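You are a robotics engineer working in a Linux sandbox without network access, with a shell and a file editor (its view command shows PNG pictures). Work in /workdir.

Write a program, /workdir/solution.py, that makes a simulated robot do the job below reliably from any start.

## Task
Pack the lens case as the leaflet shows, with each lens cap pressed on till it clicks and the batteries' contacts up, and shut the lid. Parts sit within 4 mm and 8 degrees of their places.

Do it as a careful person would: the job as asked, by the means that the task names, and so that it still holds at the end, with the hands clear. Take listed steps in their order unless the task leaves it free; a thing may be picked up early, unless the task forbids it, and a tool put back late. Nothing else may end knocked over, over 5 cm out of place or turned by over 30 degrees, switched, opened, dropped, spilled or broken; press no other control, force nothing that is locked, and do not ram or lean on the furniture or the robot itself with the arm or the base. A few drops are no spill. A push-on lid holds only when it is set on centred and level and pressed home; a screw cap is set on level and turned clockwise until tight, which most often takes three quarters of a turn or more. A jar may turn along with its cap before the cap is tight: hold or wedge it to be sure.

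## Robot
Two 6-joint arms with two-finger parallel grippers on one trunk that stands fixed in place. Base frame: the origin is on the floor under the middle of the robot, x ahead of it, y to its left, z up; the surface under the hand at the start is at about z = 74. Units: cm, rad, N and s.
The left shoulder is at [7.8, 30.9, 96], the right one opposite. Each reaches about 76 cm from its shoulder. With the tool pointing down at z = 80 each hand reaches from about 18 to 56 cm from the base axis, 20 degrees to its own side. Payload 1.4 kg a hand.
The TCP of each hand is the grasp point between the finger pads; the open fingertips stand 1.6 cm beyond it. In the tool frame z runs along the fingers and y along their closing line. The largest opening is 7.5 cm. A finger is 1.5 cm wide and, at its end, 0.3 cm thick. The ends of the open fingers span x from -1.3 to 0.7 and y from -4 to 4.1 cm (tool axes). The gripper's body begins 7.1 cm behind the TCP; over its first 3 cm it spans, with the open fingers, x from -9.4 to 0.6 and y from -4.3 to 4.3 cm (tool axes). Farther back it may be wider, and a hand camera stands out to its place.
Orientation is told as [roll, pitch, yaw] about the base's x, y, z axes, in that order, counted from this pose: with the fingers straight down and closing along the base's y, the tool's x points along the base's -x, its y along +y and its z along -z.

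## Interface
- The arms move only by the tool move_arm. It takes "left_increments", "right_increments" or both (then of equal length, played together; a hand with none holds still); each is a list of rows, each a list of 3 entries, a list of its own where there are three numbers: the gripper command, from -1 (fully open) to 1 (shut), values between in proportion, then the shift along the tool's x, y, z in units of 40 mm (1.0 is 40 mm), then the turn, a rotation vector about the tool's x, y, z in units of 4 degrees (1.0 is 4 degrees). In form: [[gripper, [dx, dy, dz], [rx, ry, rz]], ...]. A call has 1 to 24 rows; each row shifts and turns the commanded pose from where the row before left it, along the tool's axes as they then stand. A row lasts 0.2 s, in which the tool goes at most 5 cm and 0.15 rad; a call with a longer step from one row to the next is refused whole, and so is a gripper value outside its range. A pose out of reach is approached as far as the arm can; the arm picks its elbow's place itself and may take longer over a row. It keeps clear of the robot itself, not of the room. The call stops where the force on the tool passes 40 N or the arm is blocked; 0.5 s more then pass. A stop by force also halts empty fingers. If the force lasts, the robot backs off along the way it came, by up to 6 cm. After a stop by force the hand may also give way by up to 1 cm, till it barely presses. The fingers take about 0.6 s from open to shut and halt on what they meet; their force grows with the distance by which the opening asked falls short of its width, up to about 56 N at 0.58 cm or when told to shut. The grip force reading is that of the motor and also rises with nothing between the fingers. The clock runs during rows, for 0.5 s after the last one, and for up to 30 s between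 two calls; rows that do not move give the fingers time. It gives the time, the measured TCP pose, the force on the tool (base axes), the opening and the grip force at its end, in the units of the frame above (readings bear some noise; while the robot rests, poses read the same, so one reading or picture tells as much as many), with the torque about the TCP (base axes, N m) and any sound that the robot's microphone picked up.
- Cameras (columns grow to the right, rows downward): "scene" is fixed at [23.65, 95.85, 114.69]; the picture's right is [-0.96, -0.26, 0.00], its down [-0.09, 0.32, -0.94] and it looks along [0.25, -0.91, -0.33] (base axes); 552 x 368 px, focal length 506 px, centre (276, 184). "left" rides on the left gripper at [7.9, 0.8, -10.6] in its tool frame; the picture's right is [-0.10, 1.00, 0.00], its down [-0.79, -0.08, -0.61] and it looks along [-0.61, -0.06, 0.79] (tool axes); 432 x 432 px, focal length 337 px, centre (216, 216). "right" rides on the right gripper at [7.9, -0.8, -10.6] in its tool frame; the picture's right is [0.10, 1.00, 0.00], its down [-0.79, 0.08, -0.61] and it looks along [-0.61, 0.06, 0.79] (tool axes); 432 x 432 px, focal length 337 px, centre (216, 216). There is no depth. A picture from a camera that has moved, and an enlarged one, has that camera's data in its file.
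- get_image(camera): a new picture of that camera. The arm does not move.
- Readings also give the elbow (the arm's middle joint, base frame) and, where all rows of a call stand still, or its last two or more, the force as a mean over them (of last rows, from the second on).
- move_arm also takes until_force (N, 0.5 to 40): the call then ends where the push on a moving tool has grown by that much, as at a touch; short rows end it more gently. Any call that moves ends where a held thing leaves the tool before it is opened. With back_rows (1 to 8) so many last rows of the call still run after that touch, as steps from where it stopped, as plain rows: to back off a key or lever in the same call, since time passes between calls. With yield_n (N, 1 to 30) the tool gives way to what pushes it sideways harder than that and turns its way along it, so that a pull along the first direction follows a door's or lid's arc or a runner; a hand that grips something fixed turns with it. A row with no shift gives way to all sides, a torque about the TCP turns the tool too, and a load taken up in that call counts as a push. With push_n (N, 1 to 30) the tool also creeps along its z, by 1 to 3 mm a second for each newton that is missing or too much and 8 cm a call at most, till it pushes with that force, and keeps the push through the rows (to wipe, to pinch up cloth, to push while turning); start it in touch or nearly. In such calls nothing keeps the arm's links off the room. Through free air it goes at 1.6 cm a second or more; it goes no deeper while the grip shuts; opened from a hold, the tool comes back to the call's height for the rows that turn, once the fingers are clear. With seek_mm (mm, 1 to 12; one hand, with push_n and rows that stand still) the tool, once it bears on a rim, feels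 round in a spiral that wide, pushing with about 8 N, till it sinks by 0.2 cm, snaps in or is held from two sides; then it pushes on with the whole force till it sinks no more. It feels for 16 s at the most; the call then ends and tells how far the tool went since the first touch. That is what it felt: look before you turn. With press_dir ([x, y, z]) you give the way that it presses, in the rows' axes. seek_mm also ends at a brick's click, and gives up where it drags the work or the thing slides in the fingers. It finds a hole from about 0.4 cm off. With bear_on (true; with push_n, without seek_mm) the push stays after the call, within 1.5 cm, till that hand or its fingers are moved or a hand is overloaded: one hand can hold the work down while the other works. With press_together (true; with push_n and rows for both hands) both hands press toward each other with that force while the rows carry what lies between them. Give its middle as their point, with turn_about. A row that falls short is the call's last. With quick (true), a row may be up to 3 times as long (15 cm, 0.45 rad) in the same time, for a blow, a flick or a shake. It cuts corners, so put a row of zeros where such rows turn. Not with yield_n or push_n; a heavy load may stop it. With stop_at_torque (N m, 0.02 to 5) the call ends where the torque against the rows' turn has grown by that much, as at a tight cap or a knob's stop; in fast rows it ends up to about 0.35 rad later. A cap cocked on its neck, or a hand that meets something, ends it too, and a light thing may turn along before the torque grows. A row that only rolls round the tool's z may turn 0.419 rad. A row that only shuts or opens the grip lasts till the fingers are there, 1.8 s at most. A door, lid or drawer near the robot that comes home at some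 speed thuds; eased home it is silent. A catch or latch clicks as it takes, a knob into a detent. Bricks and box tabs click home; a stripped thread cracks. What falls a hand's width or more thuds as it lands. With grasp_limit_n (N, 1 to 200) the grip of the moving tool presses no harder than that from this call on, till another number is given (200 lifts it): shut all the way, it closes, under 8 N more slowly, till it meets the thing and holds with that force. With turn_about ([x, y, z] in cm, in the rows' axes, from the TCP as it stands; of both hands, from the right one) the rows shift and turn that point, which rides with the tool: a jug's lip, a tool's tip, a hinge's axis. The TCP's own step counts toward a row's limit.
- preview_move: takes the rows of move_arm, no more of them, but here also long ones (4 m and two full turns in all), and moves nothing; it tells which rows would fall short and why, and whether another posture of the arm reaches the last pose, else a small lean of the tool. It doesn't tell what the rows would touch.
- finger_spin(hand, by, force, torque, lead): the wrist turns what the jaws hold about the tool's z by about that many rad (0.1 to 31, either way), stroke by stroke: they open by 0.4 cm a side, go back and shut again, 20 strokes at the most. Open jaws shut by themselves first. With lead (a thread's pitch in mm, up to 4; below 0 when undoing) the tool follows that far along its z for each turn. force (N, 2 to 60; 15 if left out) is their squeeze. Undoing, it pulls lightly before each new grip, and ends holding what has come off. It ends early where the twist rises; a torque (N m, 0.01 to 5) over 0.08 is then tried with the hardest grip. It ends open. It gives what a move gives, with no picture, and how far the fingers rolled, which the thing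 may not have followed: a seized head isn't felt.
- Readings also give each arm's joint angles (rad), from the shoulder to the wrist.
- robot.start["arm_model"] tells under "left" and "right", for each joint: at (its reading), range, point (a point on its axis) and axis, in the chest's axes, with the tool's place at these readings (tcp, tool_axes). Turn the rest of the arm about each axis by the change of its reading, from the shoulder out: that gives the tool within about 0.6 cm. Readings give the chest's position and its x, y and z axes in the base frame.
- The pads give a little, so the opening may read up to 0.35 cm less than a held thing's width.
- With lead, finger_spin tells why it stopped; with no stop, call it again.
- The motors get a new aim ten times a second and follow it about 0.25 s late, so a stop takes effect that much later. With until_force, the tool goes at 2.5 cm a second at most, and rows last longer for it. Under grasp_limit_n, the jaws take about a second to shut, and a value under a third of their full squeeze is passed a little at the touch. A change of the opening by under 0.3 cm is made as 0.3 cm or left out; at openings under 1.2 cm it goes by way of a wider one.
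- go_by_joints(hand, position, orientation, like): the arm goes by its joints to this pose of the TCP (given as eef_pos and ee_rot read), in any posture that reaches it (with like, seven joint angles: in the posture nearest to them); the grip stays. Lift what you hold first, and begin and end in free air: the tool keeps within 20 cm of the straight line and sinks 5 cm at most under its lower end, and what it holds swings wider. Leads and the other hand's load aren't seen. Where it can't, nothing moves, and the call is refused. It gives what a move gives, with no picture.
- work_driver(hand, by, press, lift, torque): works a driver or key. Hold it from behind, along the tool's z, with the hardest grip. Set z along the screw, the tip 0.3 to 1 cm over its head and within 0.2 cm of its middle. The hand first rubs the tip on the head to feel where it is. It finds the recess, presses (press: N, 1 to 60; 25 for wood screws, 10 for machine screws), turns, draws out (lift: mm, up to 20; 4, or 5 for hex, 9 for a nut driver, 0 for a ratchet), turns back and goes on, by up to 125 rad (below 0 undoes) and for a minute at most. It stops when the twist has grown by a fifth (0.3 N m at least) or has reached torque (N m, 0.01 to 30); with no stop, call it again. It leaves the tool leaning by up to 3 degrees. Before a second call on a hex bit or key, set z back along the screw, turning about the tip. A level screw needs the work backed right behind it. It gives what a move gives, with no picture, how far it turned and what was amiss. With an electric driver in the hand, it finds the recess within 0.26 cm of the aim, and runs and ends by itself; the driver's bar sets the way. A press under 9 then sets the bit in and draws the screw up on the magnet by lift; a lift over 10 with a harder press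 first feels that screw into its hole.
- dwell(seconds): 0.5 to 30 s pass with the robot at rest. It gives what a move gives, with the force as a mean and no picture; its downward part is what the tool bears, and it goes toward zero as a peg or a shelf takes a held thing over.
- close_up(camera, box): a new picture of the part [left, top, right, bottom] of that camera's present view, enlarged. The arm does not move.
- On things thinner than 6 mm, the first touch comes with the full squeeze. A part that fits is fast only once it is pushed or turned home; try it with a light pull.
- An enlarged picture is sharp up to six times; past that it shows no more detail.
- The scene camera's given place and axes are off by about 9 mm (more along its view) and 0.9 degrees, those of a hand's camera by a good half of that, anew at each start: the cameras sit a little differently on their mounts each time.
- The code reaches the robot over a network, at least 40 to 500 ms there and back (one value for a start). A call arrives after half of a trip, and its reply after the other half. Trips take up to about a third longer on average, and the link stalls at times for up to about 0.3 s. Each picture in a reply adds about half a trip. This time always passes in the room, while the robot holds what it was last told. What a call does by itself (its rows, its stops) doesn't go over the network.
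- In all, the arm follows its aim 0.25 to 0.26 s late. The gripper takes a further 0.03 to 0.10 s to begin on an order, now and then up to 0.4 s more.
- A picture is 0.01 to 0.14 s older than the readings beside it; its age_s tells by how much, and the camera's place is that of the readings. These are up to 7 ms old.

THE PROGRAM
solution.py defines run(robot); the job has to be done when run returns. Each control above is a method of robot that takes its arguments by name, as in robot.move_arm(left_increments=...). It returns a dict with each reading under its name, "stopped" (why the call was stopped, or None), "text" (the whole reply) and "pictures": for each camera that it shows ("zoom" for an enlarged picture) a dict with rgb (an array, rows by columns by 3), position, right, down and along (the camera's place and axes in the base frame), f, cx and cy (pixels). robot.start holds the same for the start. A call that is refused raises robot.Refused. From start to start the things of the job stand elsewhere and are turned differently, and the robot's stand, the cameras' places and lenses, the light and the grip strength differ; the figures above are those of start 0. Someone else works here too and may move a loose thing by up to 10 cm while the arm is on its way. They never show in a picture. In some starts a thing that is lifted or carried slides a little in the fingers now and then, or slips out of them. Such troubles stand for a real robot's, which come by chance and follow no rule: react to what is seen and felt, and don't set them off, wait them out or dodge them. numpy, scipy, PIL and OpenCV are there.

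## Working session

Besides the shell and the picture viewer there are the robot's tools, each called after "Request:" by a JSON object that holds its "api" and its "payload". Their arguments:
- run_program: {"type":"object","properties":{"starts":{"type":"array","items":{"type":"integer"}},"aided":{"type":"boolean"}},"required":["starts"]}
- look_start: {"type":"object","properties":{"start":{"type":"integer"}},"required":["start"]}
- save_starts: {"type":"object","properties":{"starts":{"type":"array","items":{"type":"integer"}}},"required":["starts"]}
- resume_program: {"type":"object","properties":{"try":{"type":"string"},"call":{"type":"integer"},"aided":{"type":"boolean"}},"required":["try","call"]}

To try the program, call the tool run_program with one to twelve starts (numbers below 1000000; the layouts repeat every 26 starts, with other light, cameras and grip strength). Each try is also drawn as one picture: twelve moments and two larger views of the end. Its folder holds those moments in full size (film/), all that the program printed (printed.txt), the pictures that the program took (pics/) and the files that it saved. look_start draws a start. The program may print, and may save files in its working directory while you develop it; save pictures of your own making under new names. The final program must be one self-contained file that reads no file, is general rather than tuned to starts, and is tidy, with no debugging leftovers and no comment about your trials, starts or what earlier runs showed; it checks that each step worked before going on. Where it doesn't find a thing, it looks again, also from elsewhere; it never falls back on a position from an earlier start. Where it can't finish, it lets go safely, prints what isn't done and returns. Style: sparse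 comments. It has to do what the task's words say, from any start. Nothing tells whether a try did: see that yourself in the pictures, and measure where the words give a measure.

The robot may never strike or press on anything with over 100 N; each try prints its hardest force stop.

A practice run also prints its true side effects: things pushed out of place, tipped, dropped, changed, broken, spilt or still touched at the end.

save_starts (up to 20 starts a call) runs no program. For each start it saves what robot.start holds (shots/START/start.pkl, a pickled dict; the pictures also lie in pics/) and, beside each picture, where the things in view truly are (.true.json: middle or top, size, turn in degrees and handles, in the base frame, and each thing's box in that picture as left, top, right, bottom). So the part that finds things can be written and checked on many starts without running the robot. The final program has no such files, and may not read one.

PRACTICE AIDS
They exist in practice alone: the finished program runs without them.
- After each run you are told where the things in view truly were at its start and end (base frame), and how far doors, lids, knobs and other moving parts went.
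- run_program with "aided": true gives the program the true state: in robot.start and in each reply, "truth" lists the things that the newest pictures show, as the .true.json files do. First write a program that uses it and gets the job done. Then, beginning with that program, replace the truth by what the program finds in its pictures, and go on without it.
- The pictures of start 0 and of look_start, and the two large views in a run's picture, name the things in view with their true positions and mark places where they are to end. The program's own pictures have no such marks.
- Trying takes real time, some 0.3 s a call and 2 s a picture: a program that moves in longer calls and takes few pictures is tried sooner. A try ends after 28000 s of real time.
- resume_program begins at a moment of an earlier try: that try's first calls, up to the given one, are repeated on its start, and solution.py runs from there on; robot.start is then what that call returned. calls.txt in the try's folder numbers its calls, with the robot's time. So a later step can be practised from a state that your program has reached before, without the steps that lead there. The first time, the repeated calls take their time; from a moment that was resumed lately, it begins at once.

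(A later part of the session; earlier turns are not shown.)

```bash
cd /workdir; cat src/c_models.py src/d_world.py
```

```text
# The things of the job. A part's frame is at the middle of its foot, the case's at the middle of its foam's top,
# with x along the hinge and y toward it.

ANY = (0, 0, 0)
ON_DARK = {'red': (1, -0.3, -0.3), 'yellow': (1, 0.8, -0.4), 'green': (-0.3, 1, 0.1), 'white': (1, 1, 1),
           'orange': (1, 0.5, -0.2), 'blue': (0, 0.4, 1), 'grey': (1, 1, 1)}
ON_TABLE = {'red': (1, -0.6, -0.4), 'yellow': (0.6, 0.4, -1), 'green': (-0.65, 1, -0.35), 'white': (1, 0.6, 0.2),
            'orange': (1, 0, -1), 'blue': (-1, 0, 1), 'grey': (-1, 0, 1), 'gold': (0.5, 0.3, -1),
            'black': (0.45, -0.25, -1)}
HUES = {'red': ((0.55, -0.15), (2, 0.1)), 'yellow': ((0.15, 0.5), (0.35, 1.6)), 'green': ((-0.4, 0.25), (-1.6, 1.4)),
        'white': ((-0.25, -0.25), (0.15, 0.15))}
LENSES = {'red': (5.5, 4.8, -10.72), 'yellow': (5.1, 5.2, -3.42), 'green': (4.7, 5.5, 3.88), 'white': (4.3, 5.8, 11.18)}
FILTERS = {'orange': -11.5, 'blue': -7.5, 'grey': -3.5}
RACK_SLOTS, RACK_FLOOR = (-4.2, 0, 4.2), 0.6
WELL_Y, SLOT_Y, POCKET_Y, POCKETS = 4.2, -3.8, -4.0, (3.5, 10.3)
FOAM, DEPTH = TABLE + 3.8, 3.0
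HINGE, LID_LENGTH, LID_DEPTH = 8.9, 17.6, 4.4
LID_OPEN, LID_AJAR = 108 * DEG, 65 * DEG
CAP_HEIGHT, CAP_DEPTH = 1.4, 1.1


def has_hue(logs, colour, within=0.3):
    """HUES gives each paint's range of (red - green, green - blue); yellow is paler still in full sun."""
    a, b = np.array(HUES[colour])
    chroma = -np.diff(logs, axis=-1) - a
    bleached = np.clip(logs.max(-1) - 0.3, 0, 0.3) * (colour == 'yellow')
    return norm(chroma - np.clip(chroma @ (b - a) / ((b - a) @ (b - a)), -bleached, 1)[..., None] * (b - a)) < within


def case_edges():
    labels = [marking(oblong(x, 0.7, 0, 2.65, 0.76, 0.33), ON_DARK[c]) for c, (_, _, x) in LENSES.items()]
    labels += [marking(oblong(x, -7.34, 0, 2.24, 0.94, 0.33), ON_DARK[c]) for c, x in FILTERS.items()]
    return Edges(*labels, marking(oblong(0, 0, 0, 29.98, 16.37, 0.8), (-1, -0.1, 0.5)))


def bevelled_top(radius, height, count, step):
    """The outline of a round top with a bevelled edge: either of the bevel's rims, as the view has it."""
    place, tangent, out = circle(0, 0, height, radius, count)
    bevel = unit(out + EZ)
    return (edge_rows(place - 0.12 * EZ, tangent, bevel, bevel, out, unit(step)),
            edge_rows(place - 0.12 * out, tangent, bevel, EZ, bevel - 0.07 * EZ, unit(step)))


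def lens_edges(colour, count):
    r, h = LENSES[colour][0] / 2, LENSES[colour][1]
    place, tangent, out = circle(0, 0, h - 1.29, r, count)
    return Edges(edge_rows(place, tangent, unit(out + EZ), unit(out + 0.3 * EZ), out - 0.07 * EZ, unit(ON_TABLE[colour])),
                 side_edge(circle(0, 0, h - 2, r, count), ON_DARK[colour]),
                 side_edge(circle(0, 0, h - 1.27, r - 0.24, count), ON_DARK[colour], -1),
                 side_edge(circle(0, 0, 0.36, r - 0.02, count // 2), ON_TABLE['black']),
                 *bevelled_top(r - 0.33, h, count // 2, ON_TABLE['black']))


def cap_edges(colour, count, step=None):
    r, step = LENSES[colour][0] / 2, step or ON_TABLE[colour]
    return Edges(*bevelled_top(r, CAP_HEIGHT, count, step), side_edge(circle(0, 0, 0, r, count), step))


def battery_edges(spacing):
    contacts = [marking(oblong(x, 0, 5.22, 0.4, 0.81, spacing), ON_TABLE['gold']) for x in (-0.81, 0, 0.81)]
    return Edges(*contacts, top_edge(oblong(0, 0, 5.1, 3.78, 2.18, 1.6 * spacing), ON_TABLE['white']),
                 side_edge(oblong(0, 0, 0.1, 3.78, 2.18, 1.6 * spacing), ON_TABLE['white']))


def rack_edges(spacing):
    outline = [edge(oblong(0, 0, z, 13, 7.2, spacing), (1, 0.2, -1)) for edge, z in ((top_edge, 2), (side_edge, 0))]
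    return Edges(*outline)


def box_edges(size, spacing):
    """All twelve edges of a box, each seen while one of its two faces is."""
    rows, axes, half = [], np.eye(3), np.array(size) / 2
    for k, first, second in zip(*grid(range(3), (-1, 1), (-1, 1))):
        a, b = first * axes[k - 1], second * axes[k - 2]
        count = int(max(size[k] / spacing, 7))
        place = (a + b + EZ + axes[k] * np.linspace(-0.8, 0.8, count)[:, None]) * half - 0.02 * (a + b)
        rows += [edge_rows(place, axes[k], unit(a + b), front, back, ANY) for front, back in ((a, 0 * a), (b, a))]
    return Edges(*rows)


def finger_edges():
    outer = np.array([[0.64, 3.945, 1.6], [0.655, 4.42, -1.16], [0.685, 5.76, -4.41]])
    inner = np.array([[0.48, 3.742, 1.6], [-0.53, 3.75, 1.63], [-1.83, 3.77, 0.26], [-4.94, 3.96, -3.32]])
    lines = [(a, b, 8, EY) for a, b in zip(outer, outer[1:])] + [(a, b, 6, -EY) for a, b in zip(inner, inner[1:])]
    rows = []
    for mirror in ([1, 1, 1], [1, -1, 1]):
        for a, b, count, out in lines + [(outer[0], inner[0], 3, EZ)]:
            place = a + (b - a) * np.linspace(0.15, 0.85, count)[:, None]
            rows.append(edge_rows(place * mirror, unit(b - a) * mirror, out * mirror, unit(EX - EZ), 0 * EZ,
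                                  unit([-0.7, -1, -1.3])))
    return Edges(*rows)


def gripper_hulls(width):
    """Convex pieces of the gripper as its own camera sees it, in the tool frame."""
    front = [[0.65, 0.2, 1.63], [0.6, 0, 1.63], [-0.55, 0, 1.65], [-1.85, 0, 0.3], [-3.1, 0.05, -1.2], [0.67, 0.7, -1.2]]
    back = [[-3.1, 0.05, -1.2], [0.67, 0.7, -1.2], [-5, 0.2, -3.3], [-9.5, 0.4, -4.3], [0.7, 2.8, -5.8], [0.7, 0.3, -6.5]]
    hulls = [(np.array(piece) + [0, width / 2, 0]) * [1, sign, 1] for piece in (front, back) for sign in (1, -1)]
    return hulls + [np.c_[tuple(grid([0.8, -9.5], [-6.5, 6.5], [-5.9, -10]))]]


def lid_edges():
    """The lid's outline against whatever lies beyond it, and its label."""
    rows, axes, half = [], np.eye(3), np.array([15.5, 8.7, 1.95])
    for k, first, second in zip(*grid(range(3), (-1, 1), (-1, 1))):
        a, b = first * axes[k - 1], second * axes[k - 2]
        place = (a + b + axes[k] * np.linspace(-0.85, 0.85, int(2 * half[k]))[:, None]) * half + [0, -HINGE, half[2]]
        if (a + b)[1] < 1:
            rows += [edge_rows(place, axes[k], unit(a + b), *faces, unit(ON_TABLE['orange'])) for faces in ((a, b), (b, a))]
    return Edges(*rows, marking(oblong(0, 0.2 - HINGE, 3.9, 10.15, 3.05, 0.6), ON_TABLE['blue']))


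CASE_EDGES, FINGER_EDGES, LID_EDGES = case_edges(), finger_edges(), lid_edges()


class Solid:
    """A box, given by its pose and its ranges, whose upright corners are rounded by radius."""

    def __init__(self, pose, xs, ys, zs, radius=0.0, owner=None):
        ranges = np.array([xs, ys, zs], float)
        self.pose, self.half = pose @ shift(*ranges.mean(1)), np.ptp(ranges, axis=1) / 2
        self.radius, self.owner, self.inverse = float(radius), owner, inv(self.pose)
        self.core, self.reach = (self.half - [radius, radius, 0])[:, None], np.abs(self.pose[:3, :3]) @ self.half

    def distance(self, points):
        shape, inverse = points.shape[:-1], self.inverse.astype(points.dtype)
        x, y, z = np.abs(inverse[:3, :3] @ points.reshape(-1, 3).T + inverse[:3, 3:]) - self.core.astype(points.dtype)
        side = np.sqrt(np.maximum(x, 0) ** 2 + np.maximum(y, 0) ** 2) + np.minimum(np.maximum(x, y), 0) - self.radius
        return (np.sqrt(np.maximum(side, 0) ** 2 + np.maximum(z, 0) ** 2) + np.minimum(np.maximum(side, z), 0)).reshape(shape)

    def corners(self, margin=0.0):
        if self.radius:
            return apply(self.pose, np.vstack([circle(0, 0, z * self.half[2], self.radius + margin, 20)[0] for z in (-1, 1)]))
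        return apply(self.pose, np.c_[tuple(grid(*[(-h, h) for h in self.half + [margin, margin, 0]]))])

    def blocks(self, eye, points, margin=0.0):
        a, b = [p @ self.inverse[:3, :3].T + self.inverse[:3, 3] for p in (eye, points)]
        half = self.half + margin - [0.1 * self.radius, 0.1 * self.radius, 0]
        ray = np.where(np.abs(b - a) < 1e-9, 1e-9, b - a)
        near, far = (-half - a) / ray, (half - a) / ray
        return np.maximum(np.minimum(near, far).max(-1), 0) < np.minimum(np.maximum(near, far).min(-1), 0.995)


def lid_frame(case, angle):
    """At the hinge, with the shut lid lying along -y and rising along z."""
    return case @ shift(y=HINGE) @ turn(0, -angle)


def case_solids(case, angle=LID_OPEN):
    lid = lid_frame(case, angle)
    return [Solid(case, (-15.5, 15.5), (-8.7, 8.9), (-3.8, 0), owner='case'),
            Solid(case, (-4.8, 4.8), (-11.4, -8.7), (-2.8, -0.6), owner='case'),
            Solid(lid, (-15.5, 15.5), (-LID_LENGTH, 0), (0, LID_DEPTH), owner='lid'),
            Solid(lid, (-2, 2), (-LID_LENGTH - 0.6, -LID_LENGTH), (-1.2, 1.5), owner='lid')]


class Thing:
    """A loose thing. Its pose is None while it hasn't been found; once packed it has a seat in the case's frame."""

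    def __init__(self, kind, colour, size, model, rough, gap, period=0.0):
        self.kind, self.colour, self.size = kind, colour, np.array(size, float)
        self.model, self.rough, self.gap, self.period = model, rough, gap, period
        self.name = f'{colour} {kind}'.strip()
        self.close = cap_edges(colour, 64, ANY) if kind == 'cap' else model
        self.pose, self.seat, self.failures = None, None, 0

    def solid(self, pose=None):
        x, y, z = self.size
        return Solid(self.pose if pose is None else pose, (-x / 2, x / 2), (-y / 2, y / 2), (0, z),
                     0.0 if self.period else x / 2, self)

    def seats(self):
        if self.kind == 'battery':
            return [shift(x, POCKET_Y, -DEPTH) for x in POCKETS]
        if self.kind == 'filter':
            return [shift(FILTERS[self.colour], SLOT_Y, -DEPTH)]
        _, height, x = LENSES[self.colour]
        return [shift(x, WELL_Y, (height - CAP_DEPTH) * (self.kind == 'cap') - DEPTH)]

    def plausible(self, view, poses):
        """Those of the poses at which a point or two of the thing would have about the right colour."""
        if self.kind == 'cap':
            return poses[has_hue(view.colours(shift(z=CAP_HEIGHT), poses[:, :3, 3]), self.colour, 0.45)]
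        if self.kind == 'lens' and self.colour != 'white':
            toward = unit((view.pose[:3, 3] - poses[:, :3, 3]) * [1, 1, 0]) * (self.size[0] / 2 - 0.05)
            return poses[np.any([has_hue(view.colours(shift(z=self.size[2] - drop), poses[:, :3, 3] + toward * out),
                                         self.colour, 0.4) for drop, out in ((1.4, 1), (1.1, 0.9), (1.7, 1.1))], 0)]
        if self.kind == 'rack':
            logs = [view.colours(shift(x, y, 2), poses[:, :3, 3]) for x, y in zip(*grid(span(2, 2), span(2, 2)))]
            poses = poses[np.sum([log[:, 0] > log[:, 2] + 0.1 for log in logs], 0) >= 4]
        if self.kind == 'battery':
            gold = [view.colours(shift(x, y, 5.2), poses[:, :3, 3]) @ unit(ON_TABLE['gold'])
                    for x, y in ((0, 0), (0.7, 0.7), (-0.7, 0.7), (0.7, -0.7), (-0.7, -0.7))]
            poses = poses[gold[0] > np.sort(gold[1:], 0)[2] + 0.08]
        return (poses[:, None] @ turn(2, np.arange(0, self.period + 0.01, 0.21))).reshape(-1, 4, 4)

    def painted(self, view, model, fit):
        if self.kind not in ('lens', 'cap'):
            return True
        rows = [k for k in fit.index if self.kind == 'cap' or 1 < self.size[2] - model.place[k, 2] < 2.1]
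        logs = view.colours(fit.world, (model.place - (0.15 if self.kind == 'lens' else 0.4) * model.out)[rows])
        return has_hue(logs, self.colour).sum() > 0.5 * max(len(rows), 10)


def make_parts():
    parts = [Thing('lens', c, (d, d, h), lens_edges(c, 64), lens_edges(c, 20), 0.3) for c, (d, h, _) in LENSES.items()]
    parts += [Thing('cap', c, (d, d, CAP_HEIGHT), cap_edges(c, 64), cap_edges(c, 20), 0.35)
              for c, (d, _, _) in LENSES.items()]
    parts += [Thing('filter', c, (0.8, 5, 5), box_edges((0.8, 5, 5), 0.3), None, 0.2, np.pi) for c in FILTERS]
    return parts + [Thing('battery', '', (3.8, 2.2, 5.2), battery_edges(0.2), battery_edges(0.8), 0.22, np.pi)
                    for _ in POCKETS]


SHEET = turn(0, 63 * DEG) @ shift(y=14.85)


def leaflet_edges():
    """The three pictures of the shut case in the leaflet's lower row."""
    rows = []
    for x, slant, length, width in ((-5.1, -0.25, 8.2, 4.6), (4.9, -0.25, 8.2, 4.6), (15.0, 0, 9.0, 5.4)):
        place, tangent, out = oblong(0, 0, 0, length, width, 2.0)
        T = SHEET @ flat(x, -7.4, slant, 0)
        R = T[:3, :3].T
        rows.append(edge_rows(apply(T, place), tangent @ R, out @ R, EZ @ R, 0 * EZ, unit((1, -0.4, -0.7))))
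    return Edges(*rows)


# What is known of the table and of the arms' own errors.

class Calibration:
    """Kalman filter over the case's x, y and yaw and, for each arm, the errors of its joints, base and camera."""

    SIGMA = [0.01, 0.008, 0.008, 0.035, 0.025, 0.04] + [0.9, 0.35, 0.2, 0.003, 0.007, 1e-4] + [0.35, 0.35, 0.65] + [0.004] * 3
    BASE_TILT = -1 * DEG

    def __init__(self):
        self.x = np.zeros(39)
        self.forget()

    def forget(self):
        self.P = doubt(2, 2, 0.1, *self.SIGMA * 2)

    def errors(self, side, x=None):
        return (self.x if x is None else x)[12 - 9 * side:30 - 9 * side].reshape(3, 6)

    def base(self, side, x=None):
        foot = shift(6, 30 * side, 96)
        return foot @ from_twist(self.errors(side, x)[1]) @ turn(1, self.BASE_TILT) @ inv(foot)

    def tool(self, side, q, x=None):
        return self.base(side, x) @ fk(side, q + self.errors(side, x)[0])

    def joints(self, side, T):
        """The joint readings at which the tool truly is at T."""
        return ik(side, inv(self.base(side)) @ T) - self.errors(side)[0]

    def mount(self, side, x=None):
        return camera_mount(side) @ from_twist(self.errors(side, x)[2])

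    def case(self, x=None):
        return flat(*(self.x if x is None else x)[:3], FOAM)

    def put_case(self, pose, sigma):
        self.x[:3] = pose[0, 3], pose[1, 3], yaw_of(pose)
        self.P[:3, :] = self.P[:, :3] = 0
        self.P[:3, :3] = doubt(sigma, sigma, sigma / 15)

    def expect(self, side, relative):
        """A relative pose as the filter expects it, its derivative by the state, and its covariance."""
        T, H = relative(self.x), np.zeros((6, len(self.x)))
        for k in np.r_[:3, 12 - 9 * side:30 - 9 * side]:
            H[:, k] = to_twist(inv(T) @ relative(self.x + 1e-4 * np.eye(len(self.x))[k])) / 1e-4
        joints = H[:, 12 - 9 * side:18 - 9 * side]
        return T, H, H @ self.P @ H.T + 0.0022 ** 2 * joints @ joints.T + doubt(0.03, 0.03, 0.05, 0.002, 0.002, 0.002)

    def learn(self, expected, fit):
        T, H, S = expected
        change, gain = to_twist(inv(T) @ fit.pose), self.P @ H.T @ np.linalg.inv(S)
        if change @ np.linalg.solve(S, change) > 45:
            return False
        self.x += gain @ change
        self.P -= gain @ (S - fit.doubt) @ gain.T
        return True


def peaks(poses, scores, apart, count, least):
    chosen = []
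    while len(chosen) < count and len(scores) and scores.max() > least:
        chosen.append(poses[scores.argmax()])
        far = norm(poses[:, :2, 3] - chosen[-1][:2, 3]) > apart
        poses, scores = poses[far], scores[far]
    return chosen


def best_near(view, model, pose, half, step, yaws, gap):
    x, y, yaw = grid(span(half, step), span(half, step), yaws)
    poses = pose @ flat(x, y, yaw, 0)
    scores = match(view, model, poses, gap)
    return poses[scores.argmax()], scores.max()


class World:
    def __init__(self):
        self.calibration = Calibration()
        self.parts = make_parts()
        self.rack = Thing('rack', '', (13, 7.2, 2), rack_edges(0.4), rack_edges(1.6), 0.8, np.pi)
        self.leaflet, self.table, self.case_known, self.case_lost, self.lid = None, None, False, False, LID_OPEN

    @property
    def case(self):
        return self.calibration.case()

    def solids(self, skip=(), case=None, lid=None):
        case = self.case if case is None else case
        solids = [t.solid(None if t.seat is None else case @ t.seat) for t in self.parts + [self.rack]
                  if t.pose is not None and t not in skip]
        if self.case_known:
            solids += case_solids(case, self.lid if lid is None else lid)
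        if self.leaflet is not None:
            solids += [Solid(self.leaflet @ SHEET, (-21, 21), (-15, 15), (-1, 0.1), owner='leaflet'),
                       Solid(self.leaflet, (-21, 21), (11, 19.5), (0, 20), owner='leaflet')]
        return [s for s in solids if s.owner not in skip]

    def leaflet_outline(self):
        if self.leaflet is None:
            return np.zeros((0, 4))
        x, y = grid(span(21, 1.5), (-0.5, 8))
        return np.c_[apply(self.leaflet, np.c_[x, y, 0 * x])[:, :2], 0 * x + 0.5, 3.5 + 2 * y]

    def in_sight(self, eye, points, skip=(), margin=0.1, solids=None):
        clear = np.ones(points.shape[:-1], bool)
        for solid in self.solids(skip) if solids is None else solids:
            clear &= ~solid.blocks(eye, points, margin)
        return clear

    def unhidden(self, view, model, pose, skip):
        clear = self.in_sight(view.pose[:3, 3], apply(pose, model.place), skip)
        return Edges(model.rows[clear]) if clear.sum() > 8 else None

    def see_fingers(self, view):
        """Finds how the camera sits on its mount, from the outline of the open fingers."""
        side = view.arm.side
        expected = self.calibration.expect(side, lambda x: inv(self.calibration.mount(side, x)))
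        poses = shift(*grid(span(1.6, 0.08), span(1.6, 0.08), span(2.4, 0.24))) @ expected[0]
        start = poses[match(view, FINGER_EDGES, view.pose @ poses, 0.1).argmax()]
        fit = Fit(view, FINGER_EDGES, start, (0.3, 0.2, 0.1, 0.08), expected[2], expected[0])
        return fit.support > 0.7 and self.calibration.learn(expected, fit)

    def see_case(self, view):
        """Fits the case near where it is expected. Gives its pose as this picture has it, or None."""
        cal, side = self.calibration, view.arm.side
        if self.shown(view) < 30:
            return None
        expected = cal.expect(side, lambda x: inv(cal.tool(side, view.q, x) @ cal.mount(side, x)) @ cal.case(x))
        T, _, S = expected
        model = self.unhidden(view, CASE_EDGES, self.case, ('case',))
        unsure = np.sqrt(max(S[0, 0], S[1, 1]))
        start, _ = best_near(view, model, self.case, min(3 * unsure + 0.2, 5), 0.25,
                             span(min(3 * np.sqrt(S[5, 5]), 0.2), 0.025), 0.22)
        fit = Fit(view, model, inv(view.pose) @ start, (0.5, 0.3, 0.15, 0.08)[int(unsure < 0.4):], S, T)
        labels = (model.step[fit.index].sum(1) > 0).sum()
        if fit.support < 0.55 or labels < (30 if unsure > 0.5 else 12) or not cal.learn(expected, fit):
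            return None
        return view.pose @ fit.pose

    def search_case(self, views):
        """Looks for the coloured labels anywhere, and tries the case at every turn about each."""
        guesses = []
        for view in views:
            spots = self.spots(view, FOAM, 0.45, 0, ())
            for colour, at in (('green', (LENSES['green'][2], 0.7)), ('blue', (FILTERS['blue'], -7.34))):
                blob = Edges(marking(circle(0, 0, 0, 0.6, 8), ON_TABLE[colour]))
                for spot in peaks(spots, match(view, blob, spots, 0.55), 2.5, 4, 0.3):
                    x, y, yaw = grid(span(0.7, 0.7), [0], span(np.pi, 3 * DEG))
                    poses = spot @ turn(2, yaw) @ shift(x - at[0], y - at[1])
                    pose = poses[match(view, CASE_EDGES, poses, 0.35).argmax()]
                    guesses.append((view, *best_near(view, CASE_EDGES, pose, 0.6, 0.3, span(3 * DEG, 1.5 * DEG), 0.3)))
        for view, pose, score in sorted(guesses, key=lambda g: -g[2])[:6]:
            self.calibration.put_case(pose, 2.0)
            self.case_known = True
            if score > 0.25 and self.see_case(view) is not None:
                return True
        self.case_known = False
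        return False

    def calibrate(self, views, fingers):
        """The second round starts afresh from the first one's result, so that an early misfit doesn't stay."""
        for again in (False, True):
            if again:
                self.calibration.forget()
                for view in fingers:
                    self.see_fingers(view)
            for view in sorted(views, key=self.shown, reverse=True):
                self.see_case(view)

    def shown(self, view):
        clear = self.in_sight(view.pose[:3, 3], apply(self.case, CASE_EDGES.place), ('case',))
        return (clear & np.isfinite(view.colours(self.case, CASE_EDGES.place)[:, 0])).sum()

    def spots(self, view, z, step, height, solids, around=None, within=0.0):
        """Places on the table whose point at this height the picture shows."""
        x, y = grid(np.arange(21, 82, step), np.arange(-62, 62, step))
        points = np.c_[x, y, 0 * x + z + height]
        if around is not None:
            points = points[norm(points[:, :2] - around[:2]) < within]
        eye = view.pose[:3, 3]
        uv = view.pixels(apply(inv(view.pose), points))
        keep = np.all((uv > 0) & (uv < view.size - 1), 1) & (norm(points - eye) < 62)
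        points, uv = points[keep], uv[keep].astype(int)
        points = points[np.isfinite(view.log[uv[:, 1], uv[:, 0], 0])]
        for solid in solids:
            points = points[~solid.blocks(eye, points) & (solid.distance(points - [0, 0, height - 0.5]) > 0.8)]
        return shift(points[:, 0], points[:, 1], z)

    def search_leaflet(self, views):
        model, views = leaflet_edges(), [view.without(case_solids(self.case)) for view in views]
        x, y, yaw = grid(np.arange(48, 82, 1.2), np.arange(-55, 56, 1.6), np.radians(np.arange(-126, -53, 6)))
        poses = flat(x, y, yaw)
        for gap, half, step in ((1.2, 1.6, 0.4), (0.6, 0.6, 0.2), (0.4, 0, 1)):
            total, middles = np.zeros(len(poses)), (poses @ [5, 3.4, 6.6, 1])[:, :3]
            for view in views:
                near = np.flatnonzero(np.all(np.abs(view.pixels(apply(inv(view.pose), middles)) - view.centre) < 230, 1))
                total[near] += np.maximum(match(view, model, poses[near], gap) - 0.3, 0)
            best = poses[total.argmax()]
            x, y, yaw = grid(span(half, step), span(half, step), span(3 * half * DEG, 3 * step * DEG))
            poses = best @ flat(x, y, yaw, 0)
        self.leaflet = best if total.max() > 0.7 else None

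    def measure_table(self, views):
        """Bounds within which there surely is table: its front edge as seen, else as far as things stand on it."""
        corners = np.vstack([s.corners() for s in self.solids(('lid', 'leaflet'))])[:, :2]
        self.table = np.array([corners.min(0), corners.max(0)])
        y, xs = span(50, 2), np.arange(14, self.table[0, 0] + 1.5, 0.4)
        edge = Edges(marking((np.c_[0 * y, y, 0 * y], EY, -EX), (-1, -0.2, 0.6)))
        scores = sum(match(view, edge, flat(xs, 0), 0.5) for view in views)
        if scores.max() > 2.5:
            self.table[0, 0] = xs[scores.argmax()]

    def fit_standing(self, view, thing, pose, sigma=0.5):
        """Fits a thing that stands upright at about this pose; None if the picture doesn't show it there."""
        model = self.unhidden(view, thing.model, pose, (thing,))
        if model is None:
            return None
        fit = Fit(view, model, inv(view.pose) @ pose, (0.3, 0.15, 0.08),
                  doubt(sigma, sigma, 0.15, 0.008, 0.008, 0.1 if thing.period else 0.001))
        fit.seen *= len(model.rows) / len(thing.model.rows)
        if fit.seen < 0.3 or fit.count < 10 or not thing.painted(view, model, fit):
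            return None
        fit.thing, fit.view = thing, view
        fit.merit = max(match(view, model, fit.world[None], 0.15)[0], 0) * fit.support * min(fit.seen + 0.2, 1)
        return fit

    def refit(self, view, thing, pose, within):
        model = self.unhidden(view, thing.model, pose, (thing,))
        if model is None:
            return None
        for step in (within / 7, within / 30):
            pose, _ = best_near(view, model, pose, 7 * step, step, span(step * bool(thing.period), step / 4), max(step, 0.1))
        return self.fit_standing(view, thing, pose)

    def sightings(self, view, things, around=None, within=0.0):
        """Every place where this picture seems to show one of these things."""
        found, spots = [], {}
        big = [s for s in self.solids() if isinstance(s.owner, str)]
        for thing in {t.name: t for t in things}.values():
            step = 1.1 * thing.gap
            if thing.kind not in spots:
                spots[thing.kind] = self.spots(view, TABLE, step, 0.8 * thing.size[2], big, around, within)
            poses = thing.plausible(view, spots[thing.kind])
            many = 1 if thing.colour in ('red', 'green') else 3
            for pose in peaks(poses, match(view, thing.rough, poses, thing.gap), 2.5, many, 0.3):
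                pose, score = best_near(view, thing.model, pose, step, step / 3, span(0.12 * bool(thing.period), 0.04), 0.17)
                found.append(self.fit_standing(view, thing, pose) if score > 0.25 else None)
        return [fit for fit in found if fit and fit.merit > 0.15]

    def assign(self, fits, things):
        """Gives the things, the surest first, the places on which their sightings agree; yields each with its votes."""
        fits = list(fits)
        while True:
            solids, names = self.solids(), [t.name for t in things if t.pose is None]
            fits = [f for f in fits if f.thing.name in names
                    and all(s.distance(f.world[:3, 3] + EZ * 0.7) > 0.3 * f.thing.size[1] for s in solids)]
            groups = [[g for g in fits if g.thing.name == f.thing.name and norm(g.world[:2, 3] - f.world[:2, 3]) < 1.2]
                      for f in fits]
            votes = [sum(g.merit ** 3 for g in group) for group in groups]
            if not fits or max(votes) < 0.1:
                return
            group = groups[int(np.argmax(votes))]
            best = max(group, key=lambda f: f.merit / norm(f.pose[:3, 3]))
            thing = next(t for t in things if t.name == best.thing.name and t.pose is None)
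            thing.pose = level(best.world, TABLE)
            yield thing, max(votes)
            fits = [f for f in fits if f not in group]
            if thing is self.rack and thing.pose is not None:
                self.fill_rack([f.view for f in group])

    def fill_rack(self, views):
        """Tells the filters in the rack's three slots apart by how warm their colour is."""
        top = np.c_[tuple(grid([0], span(2, 0.5), [4.95]))]
        slots = [self.rack.pose @ shift(x, 0, RACK_FLOOR) for x in RACK_SLOTS]
        logs = [np.vstack([view.colours(slot, top) for view in views]) for slot in slots]
        warmth = [np.nan_to_num(log[:, 0] - log[:, 2]).sum() / (np.isfinite(log[:, 0]).sum() + 1) for log in logs]
        for colour, k in zip(('blue', 'grey', 'orange'), np.argsort(warmth)):
            self.part('filter', colour).pose = slots[k]

    def move(self, thing, pose):
        if thing is self.rack:
            for part in self.parts:
                if part.kind == 'filter' and part.pose is not None and part.seat is None:
                    part.pose = pose @ inv(thing.pose) @ part.pose
        thing.pose = pose

    def loose(self, kind=None):
        return [p for p in self.parts if p.seat is None and kind in (None, p.kind)]

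    def free_seats(self, part):
        return [seat for seat in part.seats() if not any(np.array_equal(seat, p.seat) for p in self.parts)]

    def part(self, kind, colour):
        return next(p for p in self.parts if (p.kind, p.colour) == (kind, colour))
```

```bash
cd /workdir; cat src/e_body.py src/f_arm.py src/g_look.py
```

```text
# The arms' shape as balls (x, y, z, radius), and paths that keep it clear of things.

def balls(a, b, count):
    return np.linspace(a, b, count)


FINGER = np.vstack([balls((0.45, 0.15, 1.45, 0.2), (0.35, 0.35, -1.2, 0.35), 5),
                    balls((-0.4, 0.12, 1.45, 0.17), (-1.7, 0.15, 0.15, 0.2), 3),
                    balls((-2.5, 0.2, -0.8, 0.25), (-4.8, 0.3, -3.4, 0.3), 4),
                    balls((0.15, 0.6, -2.3, 0.6), (-0.4, 1.4, -5.3, 1.3), 3),
                    balls((-1.2, 0.3, -1.2, 0.35), (-3.2, 0.9, -4.8, 0.9), 3),
                    balls((-6.3, 0.4, -4.1, 0.4), (-9.1, 0.5, -4.8, 0.5), 3),
                    balls((-3.5, 1.2, -6.5, 1.3), (-8.3, 1.0, -6.5, 1.2), 3)])
PALM = np.vstack([balls((x, -2.9, -8.4, 2.1), (x, 2.9, -8.4, 2.1), 3) for x in (-1, -4.4, -7.8)]
                 + [balls((-4.4, 0, -11.5, 3.6), (-4.4, 0, -16.6, 3.6), 3),
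                    balls((1.5, 0, -12.3, 1.3), (5.5, 0, -12.3, 1.3), 3), [[8.5, 0, -11.5, 2.3]]])
WRIST_BALLS = np.array([[0, 0, 0, 4.5], [0, 0, 4, 4], [-4, 0, WRIST, 4], [3, 0, WRIST, 3.5]])
FORE_BALLS = balls((0, 0, 0, 5), (0, 0, FORE - 4, 4), 6)
UPPER_BALLS = balls((0, 0, 8, 5), (0, 0, UPPER - 5, 5), 3)
STAND = [Solid(shift(), (-20, 14), (-45, 45), (0, 91), owner='stand')]


def hand_balls(width):
    finger = FINGER + [0, width / 2, 0, 0]
    return np.vstack([finger, finger * [1, -1, 1, 1], PALM])


def part_balls(thing, hold):
    """A held part's rims, in the tool frame."""
    x, y, z = thing.size
    rim = oblong(0, 0, 0, x, y, 1.0)[0] if thing.period else circle(0, 0, 0, x / 2, 14)[0]
    points = apply(hold, np.vstack([rim + EZ * h for h in np.linspace(0, z, int(z / 2) + 2)] + [0 * EZ]))
    return np.c_[points, np.zeros(len(points))]


class Trouble(Exception):
    """A step didn't go as planned; the caller may try again."""


LEVER = np.array([40, 40, 32, 22, 18, 10])
RANDOM = np.random.default_rng(0)


class Arm:
    def __init__(self, robot, world, side):
        self.robot, self.world, self.side = robot, world, side
        self.name = 'left' if side > 0 else 'right'
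        self.heard = ''
        self.read(robot.start)
        self.aim = fk(side, self.q)
        self.grip, self.other = -1.0, None
        self.held, self.hold, self.first_hold, self.held_width = None, None, None, 0.0
        self.lens = robot.start['pictures'][self.name]
        self.park = np.array([0.75 * side, -0.3, 1.75, 1.48, 0, 0])

    def read(self, reply):
        roll, pitch, yaw = reply[self.name + '_ee_rot']
        self.q = ik(self.side, shift(*reply[self.name + '_eef_pos']) @ turn(2, yaw) @ turn(1, pitch) @ turn(0, roll) @ DOWN)
        self.width, self.force = reply[self.name + '_gripper_width'], np.array(reply[self.name + '_ft_force'])
        self.stopped = reply['stopped']
        self.heard += ''.join(line for line in reply['text'].splitlines() if line.startswith('heard'))

    def tool_at(self, q):
        return self.world.calibration.tool(self.side, q)

    def joints(self, T):
        return self.world.calibration.joints(self.side, T)

    @property
    def tool(self):
        return self.tool_at(self.q)

    @property
    def mount(self):
        return self.world.calibration.mount(self.side)

    def frames(self, q):
        cal = self.world.calibration
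        return [cal.base(self.side) @ T for T in links(self.side, q + cal.errors(self.side)[0])]

    def solids(self, q):
        upper, fore, wrist, tool = self.frames(q)
        return [Solid(upper, (-5, 5), (-5, 5), (-10, UPPER + 4)), Solid(fore, (-5, 5), (-5, 5), (0, FORE + 4)),
                Solid(wrist, (-8, 6), (-5, 5), (0, WRIST + 4)), Solid(tool, (-10, 11), (-7, 7), (-17, 5))]

    def gaps(self, q, solids, width=None, load=None):
        """For each posture, the distance from the solids (4 at most) and the height over the table."""
        hand = hand_balls(self.width if width is None else width)
        shapes = UPPER_BALLS, FORE_BALLS, WRIST_BALLS, hand if load is None else np.vstack([hand, load])
        gap, low = np.full((2, q.size // 6), [[4.0], [np.inf]])
        for T, shape in zip(self.frames(q.reshape(-1, 6)), shapes):
            points, radii = apply(T.astype(np.float32), shape[:, :3].astype(np.float32)), shape[:, 3].astype(np.float32)
            axes = np.ascontiguousarray(points.T)
            least, most = (axes - radii[:, None]).min(1), (axes + radii[:, None]).max(1)
            low = np.minimum(low, least[2])
            for solid in solids:
                middle, reach = solid.pose[:3, 3:], solid.reach[:, None] + 4
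                near = np.flatnonzero(((least < middle + reach) & (most > middle - reach)).all(0))
                if len(near):
                    gap[near] = np.minimum(gap[near], (solid.distance(points[near]) - radii).min(1))
        return np.stack([gap, low - TABLE], -1).reshape(*q.shape[:-1], 2)

    def obstacles(self, skip=()):
        return self.world.solids((self.held, *skip)) + STAND + self.other.solids(self.other.q)

    @property
    def load(self):
        return None if self.held is None else part_balls(self.held, self.hold)

    def play(self, poses, rest=1, **options):
        """Commands the tool through poses as the readings would give them. Says if it went without a stop."""
        poses = list(poses)
        poses += (poses[-1:] or [self.aim]) * rest
        for start in range(0, len(poses), 24):
            rows = []
            for T in poses[start:start + 24]:
                step, self.aim = to_twist(inv(self.aim) @ T), T
                rows.append([self.grip, (step[:3] / 4).tolist(), (step[3:] / (4 * DEG)).tolist()])
            self.read(self.robot.move_arm(**{self.name + '_increments': rows}, **options))
            if self.stopped:
                self.aim = fk(self.side, self.q)
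            if self.held is not None and self.width < self.held_width - 0.45:
                raise Trouble(f'the {self.held.name} has slipped out')
            if self.stopped:
                return False
        return True

    def line(self, T, step=1.0, rest=1, **options):
        """Straight to the true pose T. The aim stays where it is put, so that a push can be taken back."""
        goal = fk(self.side, self.joints(T))
        way = np.r_[goal[:3, 3] - self.aim[:3, 3], to_twist(inv(self.aim) @ goal)[3:]]
        count = int(max(norm(way[:3]) / step, norm(way[3:]) / min(0.06 * step + 0.02, 0.14))) + 1
        poses = [shift(*way[:3] * k) @ self.aim @ from_twist(np.r_[0, 0, 0, way[3:] * k])
                 for k in np.arange(1, count + 1) / count]
        return self.play(poses, rest, **options)

    def go(self, T, step=1.0):
        """Straight through free air; the joints' sag and friction are taken up into the aim."""
        if not self.line(T, step):
            raise Trouble(f'the {self.name} hand met something')
        self.aim = fk(self.side, self.q)

    def push(self, T, force, step=0.5):
        return self.line(self.tool_at(loaded(self.side, self.joints(T), force)), step, 2)

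    def settle(self, T, within, height=0.15):
        """Nudges the hand till it rests at T; the joints stick and slip by about a millimetre."""
        for _ in range(12):
            error = T[:3, 3] - self.tool[:3, 3]
            askew = to_twist(inv(self.tool) @ T)[3:] * [1, 1, 0.6]
            if norm(askew) > 1.2 * DEG or norm(error) > 0.4:
                self.go(T)
            elif norm(error[:2]) > within or abs(error[2]) > height:
                error *= [1, 1, abs(error[2]) > height / 2]
                self.play([shift(*error * 0.75) @ self.aim], 0)
            else:
                break
        self.aim = fk(self.side, self.q)

    def set_width(self, width, rows=1, **options):
        self.grip = float(np.clip(1 - width / 3.75, -1, 1))
        self.play([], rows, **options)

    def route(self, goal, solids):
        """Postures to pass on the way. Margins shrink toward an end that is itself close to something."""
        load, ends = self.load, np.array([self.q, goal])
        at_ends = self.gaps(ends, solids, load=load)

        def free(a, b):
            qs = np.linspace(a, b, int(norm((b - a) * LEVER) / 1.3) + 2)
            away = norm((qs[:, None] - ends) * LEVER)[..., None]
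            need = np.minimum((at_ends - 0.15 + away * [0.15, 0.3]).min(1), [2.5, 8.0])
            return (self.gaps(qs, solids, load=load) >= need).all()

        trees = [[ends[0]]], [[ends[1]]]
        found = free(*ends) and [ends[0], ends[1]]
        for spread in np.linspace(3, 22, 14):
            if found:
                break
            vias = ends[0] + (ends[1] - ends[0]) * RANDOM.uniform(-0.2, 1.2, (150, 1)).clip(0, 1)
            vias = np.clip(vias + RANDOM.normal(0, spread, vias.shape) / LEVER, Q_LOW, Q_HIGH)
            vias = vias[(self.gaps(vias, solids, load=load) > np.minimum(at_ends.min(0) + 1, [2.5, 8])).all(1)]
            for via in sorted(vias, key=lambda v: norm((ends - v) * LEVER).sum())[:16]:
                joined = [next((path + [via] for path in sorted(tree, key=lambda p: norm((p[-1] - via) * LEVER))[:2]
                                if free(path[-1], via)), None) for tree in trees]
                if all(joined):
                    found = joined[0] + joined[1][-2::-1]
                    break
                for tree, path in zip(trees, joined):
                    tree += [path] if path else []
        if not found:
            raise Trouble(f'no way for the {self.name} arm')
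        for k in range(len(found) - 2, 0, -1):
            if free(found[k - 1], found[k + 1]):
                del found[k]
        return found

    def travel(self, goal, skip=()):
        solids = self.obstacles(skip)
        path, poses = self.route(goal, solids), []
        for a, b in zip(path, path[1:]):
            qs = np.linspace(a, b, int(norm((b - a) * LEVER) * 3) + 2)
            Ts, room = fk(self.side, qs), self.gaps(qs, solids, load=self.load).min(1)
            steps = inv(Ts[:-1]) @ Ts[1:]
            turns = Rotation.from_matrix(steps[:, :3, :3]).magnitude()
            time = np.r_[0, np.cumsum(np.maximum(norm(steps[:, :3, 3]), 29 * turns) / np.clip(0.6 + 0.85 * room[1:], 1, 4))]
            shares = np.interp(np.linspace(0, time[-1], int(time[-1]) + 2)[1:], time, np.linspace(0, 1, len(qs)))
            poses += list(fk(self.side, a + (b - a) * np.r_[shares, 1][:, None]))
        if not self.play(poses):
            raise Trouble(f'the {self.name} arm met something')
        self.aim = fk(self.side, self.q)

    def look(self, points=None):
        """A picture; given points, an enlarged one of the square that holds them."""
        if points is None:
            picture = self.robot.get_image(camera=self.name)['pictures'][self.name]
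        else:
            whole = self.lens
            X = apply(inv(self.tool @ self.mount), points)
            uv = X[:, :2] / np.maximum(X[:, 2:], 1) * whole['f'] + [whole['cx'], whole['cy']]
            size = len(whole['rgb'])
            side = int(np.clip(np.ptp(uv, axis=0).max(), size / 6, size))
            left, top = np.clip((uv.min(0) + uv.max(0) - side) / 2, 0, size - side).astype(int).tolist()
            picture = self.robot.close_up(camera=self.name, box=[left, top, left + side, top + side])['pictures']['zoom']
        return View(picture, self)

    def sees(self, q, points, solids):
        """Which points lie, from each posture, in the part of the picture that the fingers leave free."""
        cameras = self.tool_at(q) @ self.mount
        X = apply(inv(cameras), points)
        u, v = np.abs(X[..., 0] / X[..., 2]), X[..., 1] / X[..., 2]
        shown = (X[..., 2] > 8) & (v > -0.56) & ((u < 0.56) & (v < -0.16) | (u < 0.17) & (v < 0.22))
        return shown & self.world.in_sight(cameras[..., None, :3, 3], points + 0 * X, solids=solids, margin=0.5)

    def postures(self, count):
        q = RANDOM.uniform([-1.25, -0.6, 0.5, 0.3, -0.9, -1.95], [1.25, 1.3, 2.3, 1.48, 0.9, 1.95], (count, 6))
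        tool = fk(self.side, q)
        return q[(np.abs(tool[:, 2, 3] - 95) < 12) & (tool[:, 2, 2] < -0.55) & (tool[:, 0, 3] > 20)]

    def go_to_best(self, q, cost):
        """Goes to the cheapest of these postures that is well clear of everything and can be got to."""
        q = q[np.argsort(cost)[:min(400, np.isfinite(cost).sum())]]
        for goal in q[(self.gaps(q, self.obstacles(), load=self.load) > [3, 8.5]).all(1)][:4]:
            try:
                self.route(goal, self.obstacles())
            except Trouble:
                continue
            self.travel(goal)
            return True
        return False


# Finding things.

SWEEP = [(heading, *joints) for headings, joints in (((0.4, 0, -0.4, -0.8), (-0.2, 1.8, 1.48, 0, 0)),
                                                     ((-0.8, -0.4, 0, 0.4), (0.25, 1.25, 1.48, 0, 0)),
                                                     ((0.2, -0.15, -0.5, -0.85), (0.58, 0.92, 1.45, -0.25, 1.57)))
         for heading in headings]
CELLS = np.c_[tuple(grid(np.arange(23, 78, 2.5), np.arange(-55, 56, 2.5), [TABLE + 1.4]))]


class Lookout:
    def __init__(self, robot):
        self.world, self.lost = World(), None
        self.arms = [Arm(robot, self.world, side) for side in (-1, 1)]
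        self.arms[0].other, self.arms[1].other = self.arms[::-1]

    def use(self, arm):
        if norm((arm.other.q - arm.other.park) * LEVER) > 4:
            arm.other.travel(arm.other.park)

    def view(self, arm, points=None):
        view = arm.look(points)
        view.hide_gripper()
        return view

    def survey(self):
        world, views, fingers = self.world, [], []
        for arm in self.arms:
            arm.go(shift(z=max(102 - arm.tool[2, 3], 0)) @ arm.tool, 2.5)
        for arm in self.arms:
            self.use(arm)
            own = []
            for q in SWEEP:
                arm.travel(np.array(q) * [arm.side, 1, 1, 1, arm.side, arm.side])
                own.append(arm.look())
            fingers.append(copy.copy(own[0]))
            fingers[-1].log = np.mean([view.log for view in own], 0)
            world.see_fingers(fingers[-1])
            for view in own:
                view.hide_gripper()
            views += own
        if not (world.search_case(views[::2]) or world.search_case(views[1::2])):
            raise Trouble('the case was not found')
        world.calibrate(views, fingers)
        world.search_leaflet(views)
        for arm in self.arms[::-1]:
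            self.use(arm)
            for roll in (-1.0, 0.0, 1.0):
                views += self.view_of(arm, apply(world.case, CASE_EDGES.place[::5]), ('case',), 30, roll)
        world.calibrate(views, fingers)
        world.search_leaflet(views)
        self.search([t for t in world.parts if t.kind != 'filter'] + [world.rack], views, looks=8)
        world.measure_table(views)

    def view_of(self, arm, points, skip, distance, roll=None):
        """Moves to where the points show well and takes a picture: a list of one view, or of none."""
        q, middle = arm.postures(6000), points.mean(0)
        q = q[arm.sees(q, middle[None], [])[:, 0]]
        ray = (arm.tool_at(q) @ arm.mount)[:, :3, 3] - middle
        shown = arm.sees(q, points, self.world.solids(skip)).mean(1)
        cost = 12 * (1 - shown) + np.abs(norm(ray) - distance) / 5 + np.abs(np.arccos(unit(ray)[:, 2]) - 0.45) * 4
        cost += norm((q - arm.q) * LEVER) / 40 if roll is None else 2 * np.abs(q[:, 5] - roll) + np.abs(q[:, 4])
        return [self.view(arm)] if arm.go_to_best(q, np.where(shown > 0.25, cost, np.inf)) else []

    def cover(self, view):
        eye = view.pose[:3, 3]
        shown = np.isfinite(view.colours(shift(), CELLS)[:, 0]) & self.world.in_sight(eye, CELLS, margin=1.0)
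        return shown * np.clip((55 - norm(CELLS - eye)) / 25, 0, 0.8)

    def search(self, things, views=(), near=None, looks=20):
        """Looks from ever new places, at what has been seen least, until the things are found and confirmed."""
        world, fits, views = self.world, [], list(views)
        wanted = np.ones(len(CELLS)) if near is None else 0.03 + (norm(CELLS[:, :2] - near[:2]) < 12)
        wanted = wanted * np.clip((76 - np.minimum(*[norm(CELLS[:, :2] - [6, y]) for y in (30, -30)])) / 8, 0, 1)
        for left in range(looks, -1, -1):
            for view in views:
                fits += world.sightings(view, [t for t in things if t.pose is None])
                wanted *= 1 - self.cover(view)
            for thing, votes in world.assign(fits, things):
                place = thing.pose[:2, 3]
                if votes < 0.9 and not self.confirm(thing):
                    thing.pose, fits = None, [f for f in fits if f.thing.name != thing.name
                                              or norm(f.world[:2, 3] - place) > 1.5]
            if all(t.pose is not None for t in things):
                return True
            wanted *= np.min([s.distance(CELLS) for s in world.solids()], 0) > 1
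            views = self.view_most(wanted) if left else []
        return False

    def view_most(self, wanted):
        big, options = [s for s in self.world.solids() if isinstance(s.owner, str)], []
        cells = np.argsort(-wanted)[:250]
        for arm in self.arms:
            if arm.held is None:
                q = arm.postures(3000)
                q = q[(arm.gaps(q, arm.obstacles()) > [3, 8.5]).all(1)]
                reach = norm(CELLS[cells] - (arm.tool_at(q) @ arm.mount)[:, None, :3, 3])
                gain = (arm.sees(q, CELLS[cells], big) * np.clip((55 - reach) / 25, 0, 0.8)) @ wanted[cells]
                options.append((gain.max() * (1.3 if norm(arm.q - arm.park) > 0.2 else 1), arm, q, gain))
        _, arm, q, gain = max(options, key=lambda option: option[0])
        self.use(arm)
        return [self.view(arm)] if arm.go_to_best(q, -gain) else []

    def confirm(self, thing):
        arms = sorted(self.arms, key=lambda arm: -arm.side * thing.pose[1, 3])
        for arm in (arms[0], arms[0] if abs(thing.pose[1, 3]) > 20 else arms[1]):
            self.use(arm)
            if self.view_of(arm, thing.solid().corners(), (thing,), 24) and self.inspect(arm, thing):
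                return True
        return False

    def inspect(self, arm, thing, within=1.2):
        """Refines a standing thing's pose from an enlarged picture; False if it isn't there."""
        world = self.world
        seen = world.rack if thing.kind == 'filter' else thing
        fit = world.refit(self.view(arm, seen.solid().corners(within)), seen, seen.pose, within)
        if fit is None or fit.merit < 0.35:
            return False
        world.move(seen, level(fit.world, fit.world[2, 3]))
        return True
```

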